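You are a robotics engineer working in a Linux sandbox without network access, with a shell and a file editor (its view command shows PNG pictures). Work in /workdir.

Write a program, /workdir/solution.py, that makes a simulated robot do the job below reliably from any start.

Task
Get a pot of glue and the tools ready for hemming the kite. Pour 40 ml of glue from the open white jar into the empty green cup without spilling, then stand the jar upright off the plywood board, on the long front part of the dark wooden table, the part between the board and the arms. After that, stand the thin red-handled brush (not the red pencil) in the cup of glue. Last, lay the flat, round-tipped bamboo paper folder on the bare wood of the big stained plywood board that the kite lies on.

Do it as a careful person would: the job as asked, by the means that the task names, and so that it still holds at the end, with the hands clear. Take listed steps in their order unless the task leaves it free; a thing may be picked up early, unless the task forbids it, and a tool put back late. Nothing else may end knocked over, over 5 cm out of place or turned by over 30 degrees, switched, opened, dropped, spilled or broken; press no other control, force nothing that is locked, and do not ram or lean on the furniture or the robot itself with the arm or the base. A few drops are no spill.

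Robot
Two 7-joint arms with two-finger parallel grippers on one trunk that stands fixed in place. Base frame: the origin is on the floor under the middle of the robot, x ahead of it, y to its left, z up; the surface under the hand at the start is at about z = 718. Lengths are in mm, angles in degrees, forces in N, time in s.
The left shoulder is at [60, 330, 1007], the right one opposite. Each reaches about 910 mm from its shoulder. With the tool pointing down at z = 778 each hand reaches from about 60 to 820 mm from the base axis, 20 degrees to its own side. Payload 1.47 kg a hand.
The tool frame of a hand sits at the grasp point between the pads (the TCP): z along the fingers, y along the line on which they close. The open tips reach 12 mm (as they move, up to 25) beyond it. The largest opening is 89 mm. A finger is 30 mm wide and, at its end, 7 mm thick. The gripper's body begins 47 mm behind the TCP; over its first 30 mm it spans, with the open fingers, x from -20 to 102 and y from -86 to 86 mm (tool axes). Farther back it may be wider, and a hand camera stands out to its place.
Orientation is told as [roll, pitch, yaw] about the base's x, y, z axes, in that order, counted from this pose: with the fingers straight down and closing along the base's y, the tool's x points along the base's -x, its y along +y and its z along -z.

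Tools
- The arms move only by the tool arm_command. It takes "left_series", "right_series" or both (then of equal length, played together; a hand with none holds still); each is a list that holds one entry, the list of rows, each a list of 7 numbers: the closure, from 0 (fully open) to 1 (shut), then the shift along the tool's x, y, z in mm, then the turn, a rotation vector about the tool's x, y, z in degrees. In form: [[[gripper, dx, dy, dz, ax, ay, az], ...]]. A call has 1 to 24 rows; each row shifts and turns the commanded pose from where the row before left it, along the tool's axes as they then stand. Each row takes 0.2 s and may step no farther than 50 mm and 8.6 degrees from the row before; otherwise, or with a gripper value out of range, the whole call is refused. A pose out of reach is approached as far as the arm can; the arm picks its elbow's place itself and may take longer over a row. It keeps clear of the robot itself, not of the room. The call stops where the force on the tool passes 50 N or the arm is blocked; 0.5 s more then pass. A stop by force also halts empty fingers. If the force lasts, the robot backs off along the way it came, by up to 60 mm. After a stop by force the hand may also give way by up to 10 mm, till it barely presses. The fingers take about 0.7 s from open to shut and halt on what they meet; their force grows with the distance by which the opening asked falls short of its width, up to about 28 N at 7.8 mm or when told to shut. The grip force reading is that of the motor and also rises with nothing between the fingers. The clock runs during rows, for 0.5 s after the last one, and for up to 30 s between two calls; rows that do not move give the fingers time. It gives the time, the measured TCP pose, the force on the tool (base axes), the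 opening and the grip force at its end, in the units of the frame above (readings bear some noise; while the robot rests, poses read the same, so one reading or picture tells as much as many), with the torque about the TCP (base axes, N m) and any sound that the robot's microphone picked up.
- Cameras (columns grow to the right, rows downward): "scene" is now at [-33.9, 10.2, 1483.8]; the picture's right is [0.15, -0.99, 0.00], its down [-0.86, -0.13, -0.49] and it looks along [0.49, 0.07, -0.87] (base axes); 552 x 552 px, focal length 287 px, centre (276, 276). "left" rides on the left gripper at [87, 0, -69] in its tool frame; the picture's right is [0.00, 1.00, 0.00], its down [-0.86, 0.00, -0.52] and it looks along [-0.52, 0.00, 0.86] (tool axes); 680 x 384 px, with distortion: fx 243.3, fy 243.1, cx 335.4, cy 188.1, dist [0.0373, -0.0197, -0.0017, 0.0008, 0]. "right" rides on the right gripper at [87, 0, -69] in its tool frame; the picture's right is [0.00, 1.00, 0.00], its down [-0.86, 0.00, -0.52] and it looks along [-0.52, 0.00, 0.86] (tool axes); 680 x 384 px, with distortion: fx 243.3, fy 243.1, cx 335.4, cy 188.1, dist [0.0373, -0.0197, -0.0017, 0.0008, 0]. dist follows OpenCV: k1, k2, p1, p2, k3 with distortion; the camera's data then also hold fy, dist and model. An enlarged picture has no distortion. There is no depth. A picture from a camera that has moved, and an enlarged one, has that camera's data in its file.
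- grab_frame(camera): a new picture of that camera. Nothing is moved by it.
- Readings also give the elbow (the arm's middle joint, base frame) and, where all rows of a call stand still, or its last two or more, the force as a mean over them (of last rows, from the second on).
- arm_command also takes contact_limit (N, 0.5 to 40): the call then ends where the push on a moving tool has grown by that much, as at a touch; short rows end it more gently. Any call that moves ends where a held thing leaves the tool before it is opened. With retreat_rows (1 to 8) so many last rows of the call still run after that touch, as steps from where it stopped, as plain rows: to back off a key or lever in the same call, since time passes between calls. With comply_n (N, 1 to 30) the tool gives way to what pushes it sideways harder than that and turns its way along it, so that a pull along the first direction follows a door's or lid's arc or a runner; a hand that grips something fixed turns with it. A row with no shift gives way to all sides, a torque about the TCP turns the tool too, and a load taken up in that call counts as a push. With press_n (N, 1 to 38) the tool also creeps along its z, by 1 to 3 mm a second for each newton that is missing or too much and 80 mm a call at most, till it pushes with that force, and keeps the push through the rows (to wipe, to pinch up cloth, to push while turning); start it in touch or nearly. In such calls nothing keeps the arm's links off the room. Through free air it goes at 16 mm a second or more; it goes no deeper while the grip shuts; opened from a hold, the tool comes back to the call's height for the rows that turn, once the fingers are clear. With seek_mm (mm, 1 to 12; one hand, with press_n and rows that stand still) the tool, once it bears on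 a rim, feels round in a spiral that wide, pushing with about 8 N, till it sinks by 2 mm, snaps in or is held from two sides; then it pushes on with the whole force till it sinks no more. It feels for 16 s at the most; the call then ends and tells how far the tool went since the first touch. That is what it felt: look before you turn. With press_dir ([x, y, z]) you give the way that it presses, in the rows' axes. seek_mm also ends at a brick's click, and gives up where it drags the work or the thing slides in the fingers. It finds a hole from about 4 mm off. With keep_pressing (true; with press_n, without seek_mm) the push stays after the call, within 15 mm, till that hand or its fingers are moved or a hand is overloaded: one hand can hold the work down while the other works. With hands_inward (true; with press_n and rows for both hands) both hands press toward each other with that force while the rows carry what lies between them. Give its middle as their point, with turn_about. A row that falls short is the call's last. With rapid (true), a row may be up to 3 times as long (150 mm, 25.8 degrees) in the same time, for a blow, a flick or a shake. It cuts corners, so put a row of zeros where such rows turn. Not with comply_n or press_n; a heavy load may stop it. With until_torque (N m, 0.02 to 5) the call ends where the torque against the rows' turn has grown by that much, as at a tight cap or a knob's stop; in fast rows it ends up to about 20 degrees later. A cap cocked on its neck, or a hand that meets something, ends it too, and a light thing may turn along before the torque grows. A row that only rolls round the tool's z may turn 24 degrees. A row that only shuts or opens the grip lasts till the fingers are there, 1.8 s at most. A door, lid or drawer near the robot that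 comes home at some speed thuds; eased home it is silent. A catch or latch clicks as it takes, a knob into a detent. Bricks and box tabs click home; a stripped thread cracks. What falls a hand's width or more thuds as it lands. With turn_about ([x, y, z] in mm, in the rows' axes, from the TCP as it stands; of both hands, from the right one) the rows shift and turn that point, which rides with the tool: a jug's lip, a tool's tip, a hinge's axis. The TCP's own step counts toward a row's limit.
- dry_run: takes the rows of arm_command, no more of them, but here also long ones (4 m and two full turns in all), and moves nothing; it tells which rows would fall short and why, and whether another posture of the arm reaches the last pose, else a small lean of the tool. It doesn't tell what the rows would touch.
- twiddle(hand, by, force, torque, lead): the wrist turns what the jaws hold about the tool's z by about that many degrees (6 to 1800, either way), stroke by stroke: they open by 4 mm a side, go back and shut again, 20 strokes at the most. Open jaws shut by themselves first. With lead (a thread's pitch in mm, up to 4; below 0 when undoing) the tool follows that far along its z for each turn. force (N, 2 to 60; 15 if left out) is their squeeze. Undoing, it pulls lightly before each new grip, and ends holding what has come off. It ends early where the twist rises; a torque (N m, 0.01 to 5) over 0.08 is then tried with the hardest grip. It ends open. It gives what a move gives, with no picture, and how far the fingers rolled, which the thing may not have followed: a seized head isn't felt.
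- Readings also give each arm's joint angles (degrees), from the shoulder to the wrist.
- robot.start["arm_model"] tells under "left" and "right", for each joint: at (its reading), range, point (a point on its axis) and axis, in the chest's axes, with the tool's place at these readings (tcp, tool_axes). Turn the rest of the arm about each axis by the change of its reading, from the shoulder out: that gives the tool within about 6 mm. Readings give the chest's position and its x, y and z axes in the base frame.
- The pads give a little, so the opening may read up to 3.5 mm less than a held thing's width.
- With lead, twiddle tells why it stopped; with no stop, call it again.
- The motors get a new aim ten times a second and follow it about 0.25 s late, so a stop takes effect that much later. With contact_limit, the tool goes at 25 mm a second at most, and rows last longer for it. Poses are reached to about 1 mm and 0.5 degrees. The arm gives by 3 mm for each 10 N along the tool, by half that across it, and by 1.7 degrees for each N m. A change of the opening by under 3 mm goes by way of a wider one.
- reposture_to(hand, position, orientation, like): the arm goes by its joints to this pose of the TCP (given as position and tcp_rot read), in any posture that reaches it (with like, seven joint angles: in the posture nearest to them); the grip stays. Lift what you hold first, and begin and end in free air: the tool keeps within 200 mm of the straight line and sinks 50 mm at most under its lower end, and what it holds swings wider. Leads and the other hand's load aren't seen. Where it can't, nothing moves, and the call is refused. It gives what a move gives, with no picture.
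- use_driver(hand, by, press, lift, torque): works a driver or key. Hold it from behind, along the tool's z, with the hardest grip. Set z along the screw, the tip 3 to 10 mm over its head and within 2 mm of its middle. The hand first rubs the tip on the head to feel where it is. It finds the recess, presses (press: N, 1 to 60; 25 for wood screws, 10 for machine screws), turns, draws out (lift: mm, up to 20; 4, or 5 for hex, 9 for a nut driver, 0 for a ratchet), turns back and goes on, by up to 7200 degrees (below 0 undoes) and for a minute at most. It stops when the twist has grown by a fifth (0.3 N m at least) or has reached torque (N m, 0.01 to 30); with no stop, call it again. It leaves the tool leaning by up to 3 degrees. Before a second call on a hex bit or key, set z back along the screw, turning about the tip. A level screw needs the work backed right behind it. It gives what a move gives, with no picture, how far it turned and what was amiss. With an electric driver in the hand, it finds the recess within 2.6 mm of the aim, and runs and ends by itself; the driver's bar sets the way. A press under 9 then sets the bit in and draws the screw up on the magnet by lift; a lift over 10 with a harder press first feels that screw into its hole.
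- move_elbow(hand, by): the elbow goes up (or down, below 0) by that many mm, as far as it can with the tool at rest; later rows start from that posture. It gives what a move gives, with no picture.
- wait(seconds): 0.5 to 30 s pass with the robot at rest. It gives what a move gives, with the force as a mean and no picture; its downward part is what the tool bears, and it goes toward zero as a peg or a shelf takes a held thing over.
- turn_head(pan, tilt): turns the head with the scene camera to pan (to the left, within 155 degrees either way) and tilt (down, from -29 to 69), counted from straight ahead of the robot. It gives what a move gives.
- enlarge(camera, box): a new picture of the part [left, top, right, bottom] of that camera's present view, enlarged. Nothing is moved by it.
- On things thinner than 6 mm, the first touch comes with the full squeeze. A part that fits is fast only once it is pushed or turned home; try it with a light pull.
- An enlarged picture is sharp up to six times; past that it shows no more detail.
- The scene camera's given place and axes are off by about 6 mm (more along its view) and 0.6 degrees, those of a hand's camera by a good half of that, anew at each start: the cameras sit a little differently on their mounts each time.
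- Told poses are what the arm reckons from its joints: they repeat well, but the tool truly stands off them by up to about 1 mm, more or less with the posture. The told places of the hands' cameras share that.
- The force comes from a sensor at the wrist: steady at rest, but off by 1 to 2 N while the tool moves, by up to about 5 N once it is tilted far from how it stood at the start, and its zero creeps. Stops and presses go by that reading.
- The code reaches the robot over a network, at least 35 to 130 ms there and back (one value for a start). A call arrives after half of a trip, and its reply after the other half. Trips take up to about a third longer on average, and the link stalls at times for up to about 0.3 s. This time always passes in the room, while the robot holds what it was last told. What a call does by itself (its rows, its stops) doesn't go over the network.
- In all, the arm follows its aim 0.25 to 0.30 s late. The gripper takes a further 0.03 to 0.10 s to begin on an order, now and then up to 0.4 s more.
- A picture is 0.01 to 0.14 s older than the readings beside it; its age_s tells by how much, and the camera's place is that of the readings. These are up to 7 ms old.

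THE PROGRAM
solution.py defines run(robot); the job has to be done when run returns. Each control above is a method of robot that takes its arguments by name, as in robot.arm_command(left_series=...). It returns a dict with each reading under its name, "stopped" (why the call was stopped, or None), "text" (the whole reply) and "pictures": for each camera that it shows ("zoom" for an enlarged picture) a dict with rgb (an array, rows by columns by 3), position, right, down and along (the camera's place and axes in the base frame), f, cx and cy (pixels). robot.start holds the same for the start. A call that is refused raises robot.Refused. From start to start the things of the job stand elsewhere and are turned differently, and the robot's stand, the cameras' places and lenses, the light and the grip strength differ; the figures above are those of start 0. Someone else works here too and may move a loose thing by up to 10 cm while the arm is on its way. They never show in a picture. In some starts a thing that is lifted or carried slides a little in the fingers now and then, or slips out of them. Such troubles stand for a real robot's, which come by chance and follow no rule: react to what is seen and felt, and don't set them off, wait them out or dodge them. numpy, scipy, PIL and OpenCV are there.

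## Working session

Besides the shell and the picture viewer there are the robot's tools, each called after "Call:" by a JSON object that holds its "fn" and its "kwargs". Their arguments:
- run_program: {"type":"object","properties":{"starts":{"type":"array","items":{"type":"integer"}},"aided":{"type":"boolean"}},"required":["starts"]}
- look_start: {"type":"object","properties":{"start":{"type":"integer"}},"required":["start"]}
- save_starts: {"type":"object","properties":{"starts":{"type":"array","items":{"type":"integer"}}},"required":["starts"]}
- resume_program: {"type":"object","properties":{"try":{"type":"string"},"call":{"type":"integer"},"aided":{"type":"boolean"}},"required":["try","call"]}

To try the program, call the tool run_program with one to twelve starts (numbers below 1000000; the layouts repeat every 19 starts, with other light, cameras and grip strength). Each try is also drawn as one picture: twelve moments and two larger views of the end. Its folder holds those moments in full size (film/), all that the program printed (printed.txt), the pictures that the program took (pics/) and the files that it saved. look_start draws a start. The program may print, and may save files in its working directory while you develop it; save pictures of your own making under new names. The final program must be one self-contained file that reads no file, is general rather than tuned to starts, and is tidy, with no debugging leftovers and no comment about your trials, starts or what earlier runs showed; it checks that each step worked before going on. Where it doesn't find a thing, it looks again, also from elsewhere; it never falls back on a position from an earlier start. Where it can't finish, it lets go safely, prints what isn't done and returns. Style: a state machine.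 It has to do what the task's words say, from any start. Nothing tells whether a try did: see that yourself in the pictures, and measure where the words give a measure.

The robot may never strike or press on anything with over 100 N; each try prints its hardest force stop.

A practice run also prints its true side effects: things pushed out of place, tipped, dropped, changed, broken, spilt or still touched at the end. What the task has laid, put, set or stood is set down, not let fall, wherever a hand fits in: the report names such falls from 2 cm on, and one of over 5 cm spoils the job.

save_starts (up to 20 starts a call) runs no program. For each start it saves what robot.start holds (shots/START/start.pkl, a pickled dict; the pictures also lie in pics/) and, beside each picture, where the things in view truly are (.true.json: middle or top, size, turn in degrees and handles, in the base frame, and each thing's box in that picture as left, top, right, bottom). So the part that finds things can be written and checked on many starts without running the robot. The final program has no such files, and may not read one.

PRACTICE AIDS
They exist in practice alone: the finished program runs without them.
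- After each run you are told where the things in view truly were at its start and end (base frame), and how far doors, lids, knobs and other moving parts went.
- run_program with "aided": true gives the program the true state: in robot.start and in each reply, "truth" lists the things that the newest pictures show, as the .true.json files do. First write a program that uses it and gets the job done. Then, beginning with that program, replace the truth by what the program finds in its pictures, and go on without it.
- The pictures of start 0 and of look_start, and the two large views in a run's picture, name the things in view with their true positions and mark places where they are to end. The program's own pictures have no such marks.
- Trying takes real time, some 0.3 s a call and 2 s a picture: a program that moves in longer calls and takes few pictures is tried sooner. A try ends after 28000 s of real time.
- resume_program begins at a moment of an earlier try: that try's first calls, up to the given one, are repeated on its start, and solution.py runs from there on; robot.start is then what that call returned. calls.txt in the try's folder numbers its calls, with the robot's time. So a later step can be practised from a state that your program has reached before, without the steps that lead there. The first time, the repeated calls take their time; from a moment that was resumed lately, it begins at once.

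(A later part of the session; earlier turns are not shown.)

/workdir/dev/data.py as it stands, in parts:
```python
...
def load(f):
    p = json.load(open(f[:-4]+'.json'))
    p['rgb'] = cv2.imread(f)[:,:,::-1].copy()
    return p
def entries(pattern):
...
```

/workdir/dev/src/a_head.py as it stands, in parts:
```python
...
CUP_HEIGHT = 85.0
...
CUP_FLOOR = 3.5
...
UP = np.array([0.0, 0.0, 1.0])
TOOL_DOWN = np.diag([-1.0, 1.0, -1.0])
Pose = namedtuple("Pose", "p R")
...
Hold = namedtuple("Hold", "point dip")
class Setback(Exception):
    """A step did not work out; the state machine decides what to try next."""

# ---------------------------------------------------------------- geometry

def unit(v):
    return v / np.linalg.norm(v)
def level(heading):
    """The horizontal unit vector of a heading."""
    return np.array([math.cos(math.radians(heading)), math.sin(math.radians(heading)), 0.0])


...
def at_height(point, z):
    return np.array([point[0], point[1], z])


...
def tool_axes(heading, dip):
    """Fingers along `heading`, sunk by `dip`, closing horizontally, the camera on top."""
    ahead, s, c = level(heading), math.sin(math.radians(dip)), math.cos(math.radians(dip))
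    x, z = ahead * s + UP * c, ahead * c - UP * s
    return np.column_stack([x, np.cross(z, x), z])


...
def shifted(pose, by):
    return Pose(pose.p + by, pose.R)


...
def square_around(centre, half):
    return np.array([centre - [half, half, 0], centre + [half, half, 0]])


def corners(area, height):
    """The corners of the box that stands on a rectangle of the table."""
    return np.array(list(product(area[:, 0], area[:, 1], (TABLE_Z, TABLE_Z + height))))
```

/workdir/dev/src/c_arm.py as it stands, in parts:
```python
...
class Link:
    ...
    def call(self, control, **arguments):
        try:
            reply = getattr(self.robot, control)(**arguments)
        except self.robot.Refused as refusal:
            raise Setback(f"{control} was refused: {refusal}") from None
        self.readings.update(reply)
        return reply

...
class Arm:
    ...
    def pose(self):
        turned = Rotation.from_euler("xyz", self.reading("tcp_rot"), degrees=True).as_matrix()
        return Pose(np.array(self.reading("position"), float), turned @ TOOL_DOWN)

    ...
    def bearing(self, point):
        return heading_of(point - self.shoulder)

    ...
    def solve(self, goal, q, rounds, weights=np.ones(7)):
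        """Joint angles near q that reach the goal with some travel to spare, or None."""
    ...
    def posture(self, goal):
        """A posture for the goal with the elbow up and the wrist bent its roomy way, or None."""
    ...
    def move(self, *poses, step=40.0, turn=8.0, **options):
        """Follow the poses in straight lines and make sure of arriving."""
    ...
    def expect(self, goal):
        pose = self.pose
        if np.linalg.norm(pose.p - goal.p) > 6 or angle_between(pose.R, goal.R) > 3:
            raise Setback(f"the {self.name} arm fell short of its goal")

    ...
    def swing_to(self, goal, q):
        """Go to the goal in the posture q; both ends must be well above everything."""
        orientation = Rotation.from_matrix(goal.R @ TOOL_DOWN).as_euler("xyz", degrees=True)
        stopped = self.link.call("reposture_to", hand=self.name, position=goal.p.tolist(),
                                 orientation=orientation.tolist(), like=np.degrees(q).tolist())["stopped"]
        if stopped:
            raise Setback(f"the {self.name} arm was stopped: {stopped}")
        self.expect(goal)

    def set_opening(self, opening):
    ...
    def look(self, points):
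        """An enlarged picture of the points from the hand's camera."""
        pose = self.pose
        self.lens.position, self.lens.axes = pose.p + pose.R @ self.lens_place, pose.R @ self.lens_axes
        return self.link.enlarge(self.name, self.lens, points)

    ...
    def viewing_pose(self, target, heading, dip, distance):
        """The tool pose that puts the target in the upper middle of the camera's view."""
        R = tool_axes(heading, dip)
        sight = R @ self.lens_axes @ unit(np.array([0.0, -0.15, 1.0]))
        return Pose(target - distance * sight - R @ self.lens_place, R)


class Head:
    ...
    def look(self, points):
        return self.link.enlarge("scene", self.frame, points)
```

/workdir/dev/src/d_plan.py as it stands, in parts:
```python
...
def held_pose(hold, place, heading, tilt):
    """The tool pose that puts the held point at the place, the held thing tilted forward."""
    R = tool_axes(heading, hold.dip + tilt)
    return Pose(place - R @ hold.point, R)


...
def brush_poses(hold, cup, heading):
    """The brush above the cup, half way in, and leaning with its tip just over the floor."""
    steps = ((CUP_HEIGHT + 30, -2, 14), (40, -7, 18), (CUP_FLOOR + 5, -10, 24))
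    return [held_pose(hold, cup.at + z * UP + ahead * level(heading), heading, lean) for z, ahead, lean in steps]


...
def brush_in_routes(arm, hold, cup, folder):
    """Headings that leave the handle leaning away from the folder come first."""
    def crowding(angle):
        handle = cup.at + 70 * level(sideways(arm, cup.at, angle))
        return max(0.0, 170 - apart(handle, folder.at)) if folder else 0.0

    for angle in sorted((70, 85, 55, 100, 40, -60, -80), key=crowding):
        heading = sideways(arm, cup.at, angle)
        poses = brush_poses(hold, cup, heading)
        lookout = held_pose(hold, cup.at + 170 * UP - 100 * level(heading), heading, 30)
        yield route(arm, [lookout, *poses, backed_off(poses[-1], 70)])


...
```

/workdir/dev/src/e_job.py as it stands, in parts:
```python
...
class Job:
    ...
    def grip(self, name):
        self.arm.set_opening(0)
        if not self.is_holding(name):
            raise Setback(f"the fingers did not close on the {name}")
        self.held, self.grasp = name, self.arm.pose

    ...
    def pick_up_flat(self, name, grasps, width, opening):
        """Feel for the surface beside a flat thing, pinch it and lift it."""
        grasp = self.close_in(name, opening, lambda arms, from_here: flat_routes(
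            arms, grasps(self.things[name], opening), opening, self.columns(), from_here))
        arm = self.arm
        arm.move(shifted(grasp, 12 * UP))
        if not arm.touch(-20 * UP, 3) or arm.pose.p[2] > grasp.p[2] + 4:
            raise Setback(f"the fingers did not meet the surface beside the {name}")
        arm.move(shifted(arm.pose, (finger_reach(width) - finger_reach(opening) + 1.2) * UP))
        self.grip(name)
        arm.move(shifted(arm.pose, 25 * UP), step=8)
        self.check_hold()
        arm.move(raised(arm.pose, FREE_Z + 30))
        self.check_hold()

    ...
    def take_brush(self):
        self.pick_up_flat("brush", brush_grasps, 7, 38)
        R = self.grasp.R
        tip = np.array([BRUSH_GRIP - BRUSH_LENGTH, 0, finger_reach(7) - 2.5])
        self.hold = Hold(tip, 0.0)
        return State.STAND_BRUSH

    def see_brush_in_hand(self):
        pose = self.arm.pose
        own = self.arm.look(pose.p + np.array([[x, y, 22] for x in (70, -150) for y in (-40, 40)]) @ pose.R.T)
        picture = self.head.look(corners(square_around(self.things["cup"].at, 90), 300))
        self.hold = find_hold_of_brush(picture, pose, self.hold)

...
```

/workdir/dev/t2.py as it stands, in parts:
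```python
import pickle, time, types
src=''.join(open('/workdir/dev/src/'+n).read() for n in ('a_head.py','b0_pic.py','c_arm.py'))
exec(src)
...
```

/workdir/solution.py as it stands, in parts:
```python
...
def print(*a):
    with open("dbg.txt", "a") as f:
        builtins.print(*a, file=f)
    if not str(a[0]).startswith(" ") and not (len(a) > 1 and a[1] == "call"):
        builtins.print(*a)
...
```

View /tmp/a.png

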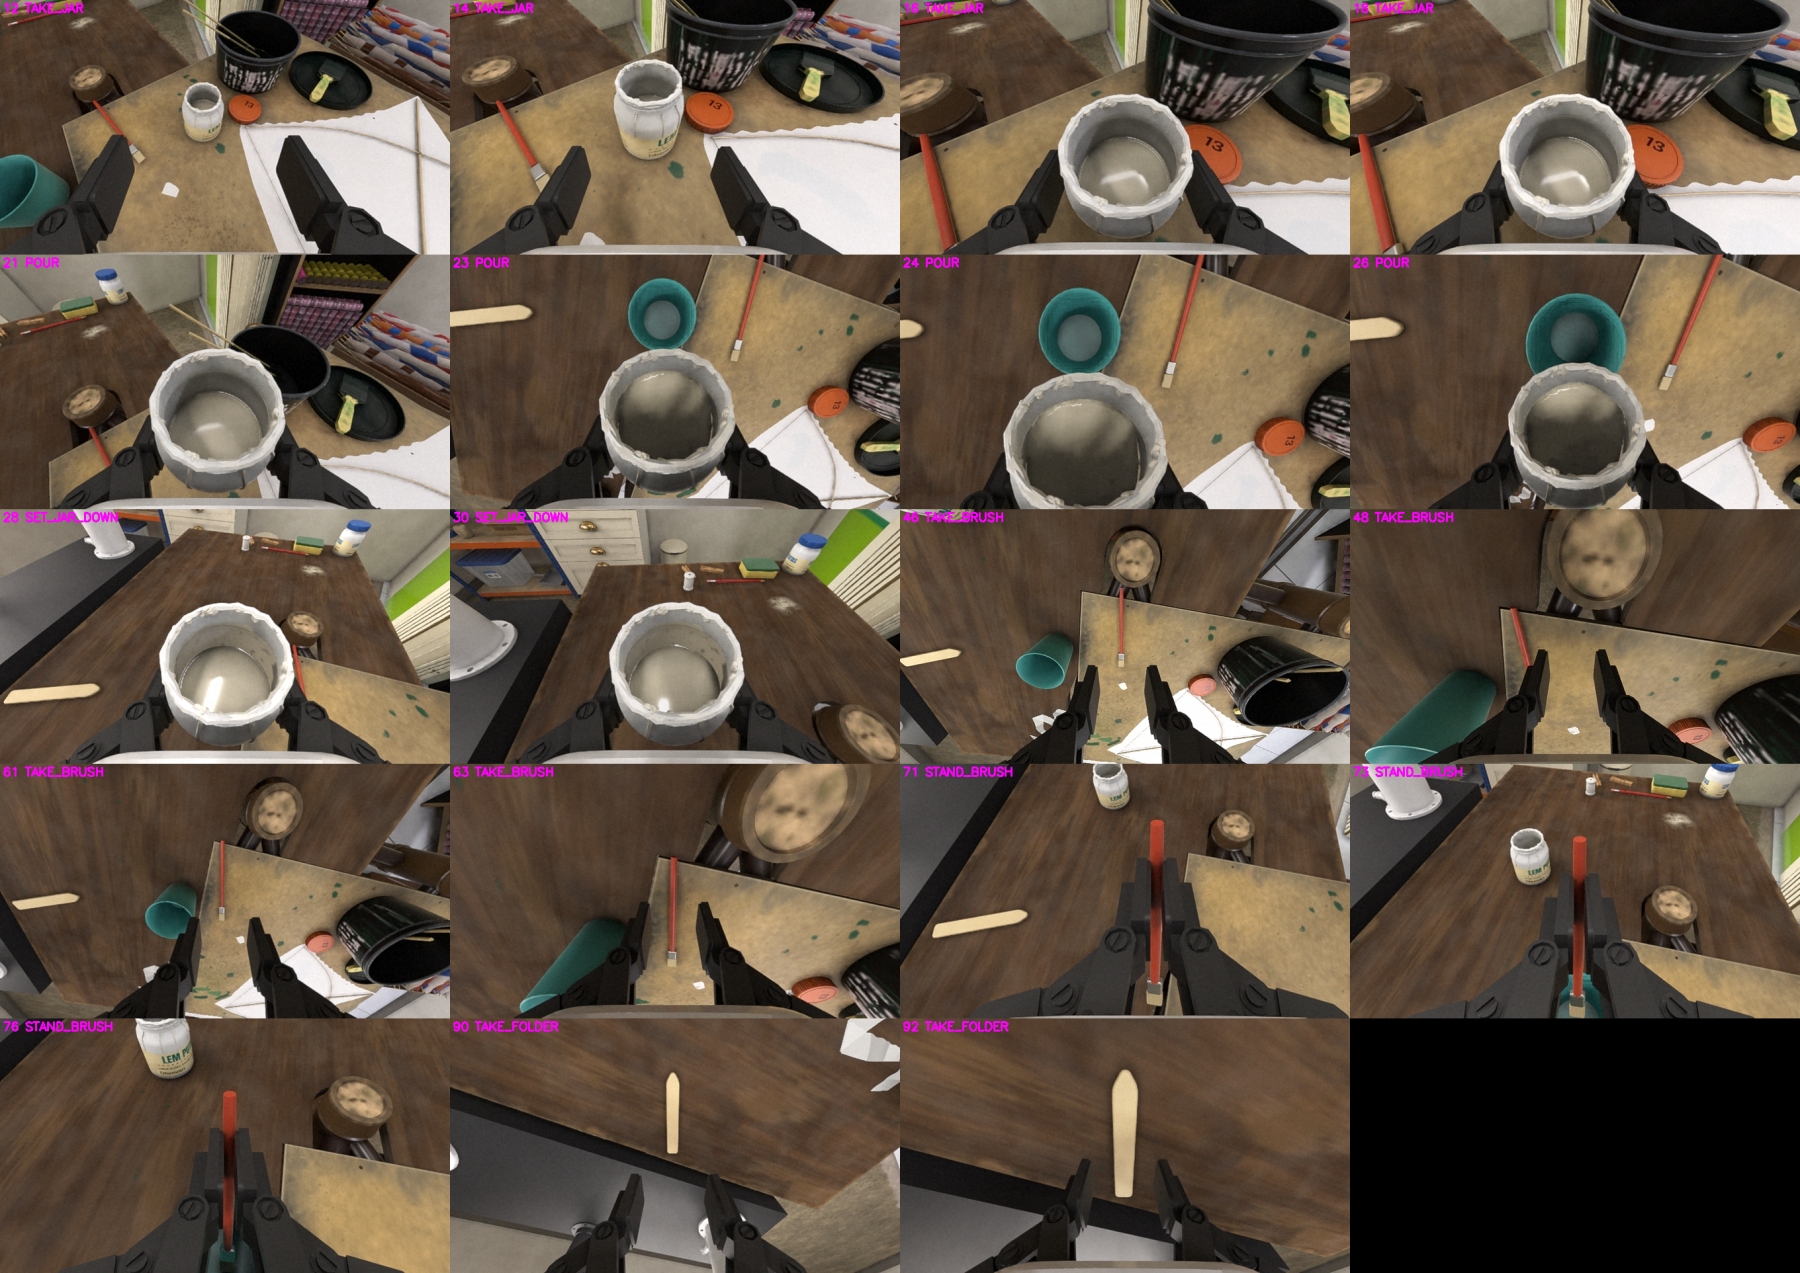

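View /tmp/b.png

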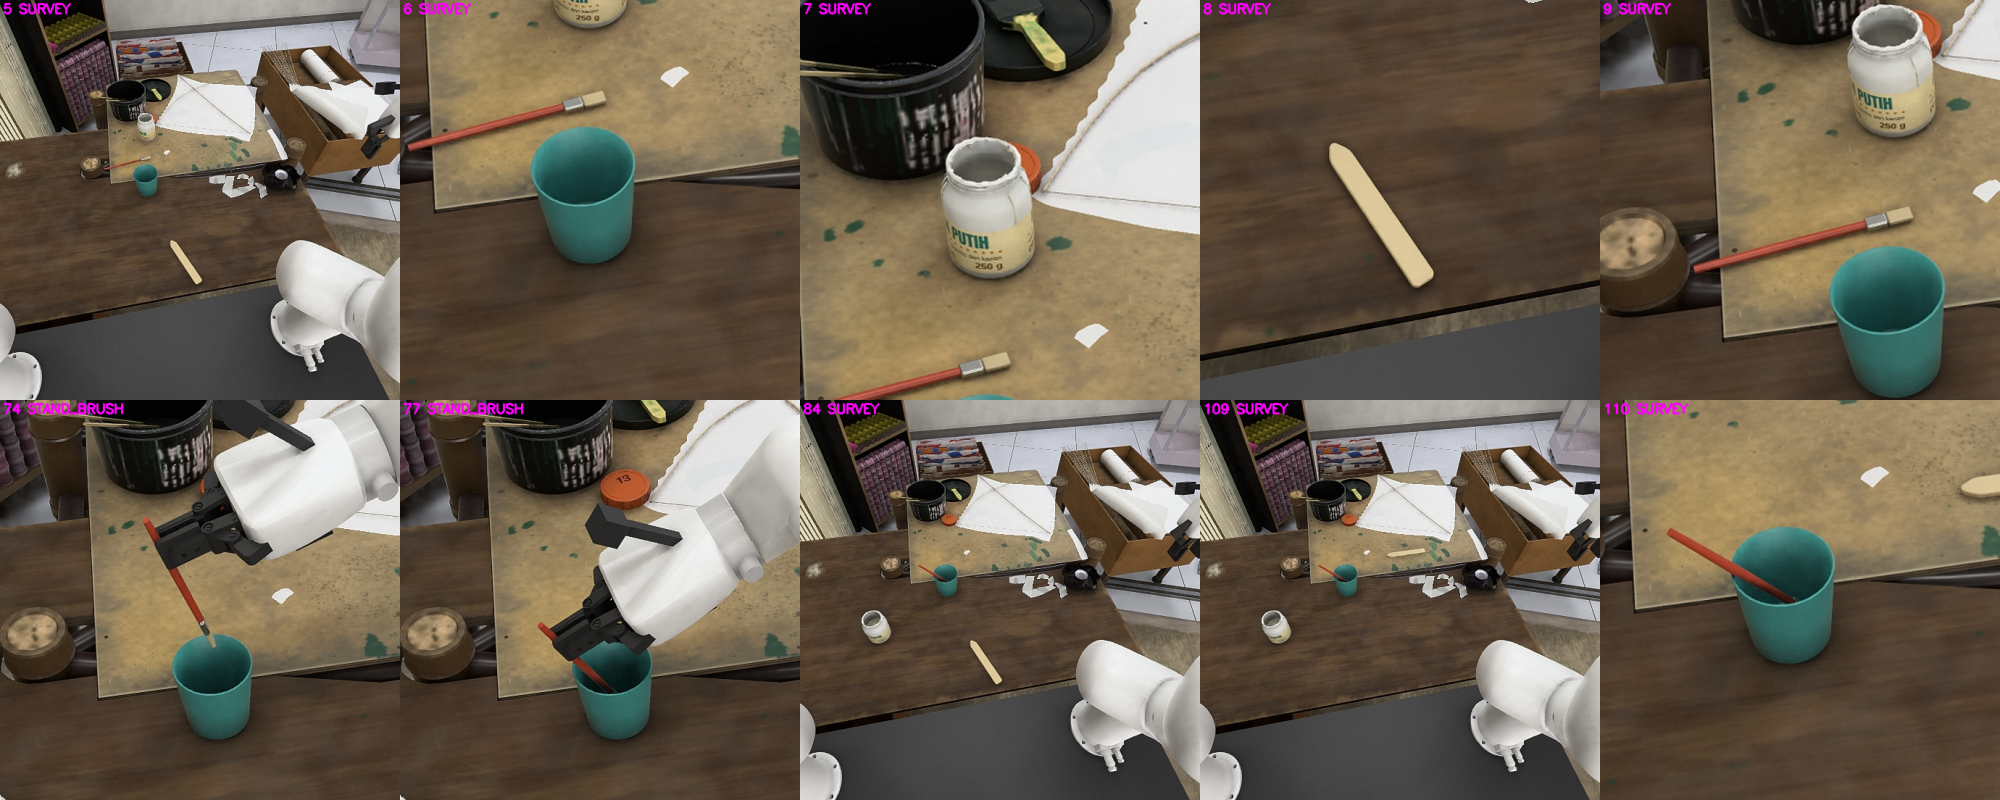

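```bash
cd /workdir; python3 - <<'E'
import sys; sys.path.insert(0,'/workdir/dev')
from data import *
E={e['n']:e for e in entries('009_start15')}
s=680/450
obs={12:(90,76),14:(490-450,68),21:(88,398-254.5),46:(1134-900,556-509),48:(1602-1350,548-509),61:(272,803-763.5),63:(812-450,805-763.5),71:(1234-900,827-763.5),76:(360,1097-1018)}
A=np.zeros((3,3)); b=np.zeros(3); R=[]
for n,(u,v) in obs.items():
    p=load(E[n]['file']); u*=s; v*=s
    d=np.array(p['along'])+(u-p['cx'])/p['f']*np.array(p['right'])+(v-p['cy'])/p['f']*np.array(p['down']); d/=np.linalg.norm(d)
    M=np.eye(3)-np.outer(d,d); A+=M; b+=M@p['position']; R.append((M,np.array(p['position'])))
x=np.linalg.solve(A,b); print(x,[round(np.linalg.norm(M@(x-p)),1) for M,p in R])
E
cd dev/src; python3 - <<'E'
s=open('c_arm.py').read()
s=s.replace('''        orientation = Rotation.from_matrix(goal.R @ TOOL_DOWN).as_euler("xyz", degrees=True)
        stopped = self.link.call("reposture_to", hand=self.name, position=goal.p.tolist(),
                                 orientation=orientation.tolist(), like=np.degrees(q).tolist())["stopped"]
        if stopped:
            raise Setback(f"the {self.name} arm was stopped: {stopped}")
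        self.expect(goal)
''','''        try:
            self.reposture(goal, q)
        except Refusal:
            halfway = Pose(at_height((goal.p + self.pose.p) / 2, 1080.0), tool_axes(self.bearing(goal.p), 90))
            self.reposture(halfway, self.posture(halfway))
            self.reposture(goal, q)

    def reposture(self, goal, q):
        orientation = Rotation.from_matrix(goal.R @ TOOL_DOWN).as_euler("xyz", degrees=True)
        like = {} if q is None else {"like": np.degrees(q).tolist()}
        reply = self.link.call("reposture_to", hand=self.name, position=goal.p.tolist(),
                               orientation=orientation.tolist(), **like)
        if reply["stopped"]:
            raise Setback(f"the {self.name} arm was stopped: {reply['stopped']}")
        self.expect(goal)
''')
s=s.replace('raise Setback(f"{control} was refused','raise Refusal(f"{control} was refused')
s=s.replace("[0.0, -0.15, 1.0]","[0.0, -0.3, 1.0]")
open('c_arm.py','w').write(s)
s=open('a_head.py').read()
s=s.replace('''

# ---------------------------------------------------------------- geometry''','''

class Refusal(Setback):
    """The robot refused a call and moved nothing."""


# ---------------------------------------------------------------- geometry''')
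open('a_head.py','w').write(s)
s=open('d_plan.py').read()
s=s.replace("lookout = held_pose(hold, cup.at + 170 * UP - 100 * level(heading), heading, 30)","lookout = arm.viewing_pose(cup.at + 50 * UP, heading, 50, 360)")
s=s.replace("((CUP_HEIGHT + 30, -2, 14), (40, -7, 18), (CUP_FLOOR + 5, -10, 24))","((CUP_HEIGHT + 30, -2, 14), (40, -8, 19), (CUP_FLOOR + 5, -14, 27))")
open('d_plan.py','w').write(s)
s=open('e_job.py').read()
s=s.replace('''        self.hold = Hold(tip, 0.0)
''','''        self.hold = Hold(tip, 0.0)
        self.see_brush_in_hand()
''')
s=s.replace('''        self.grip(name)
        arm.move(shifted(arm.pose, 25 * UP), step=8)
''','''        self.grip(name)
        arm.look(corners(square_around(arm.pose.p, 200), 50))
        arm.move(shifted(arm.pose, 25 * UP), step=8)
''')
open('e_job.py','w').write(s)
E
cd /workdir; cat dev/src/{a_head,b0_pic,c_arm,d_plan,e_job,z_aided0}.py > solution.py
```

```text
[679.77180674 167.39171459 747.8665857 ] [np.float64(5.1), np.float64(2.8), np.float64(4.5), np.float64(3.9), np.float64(3.3), np.float64(11.4), np.float64(7.0), np.float64(6.6), np.float64(2.6)]
```

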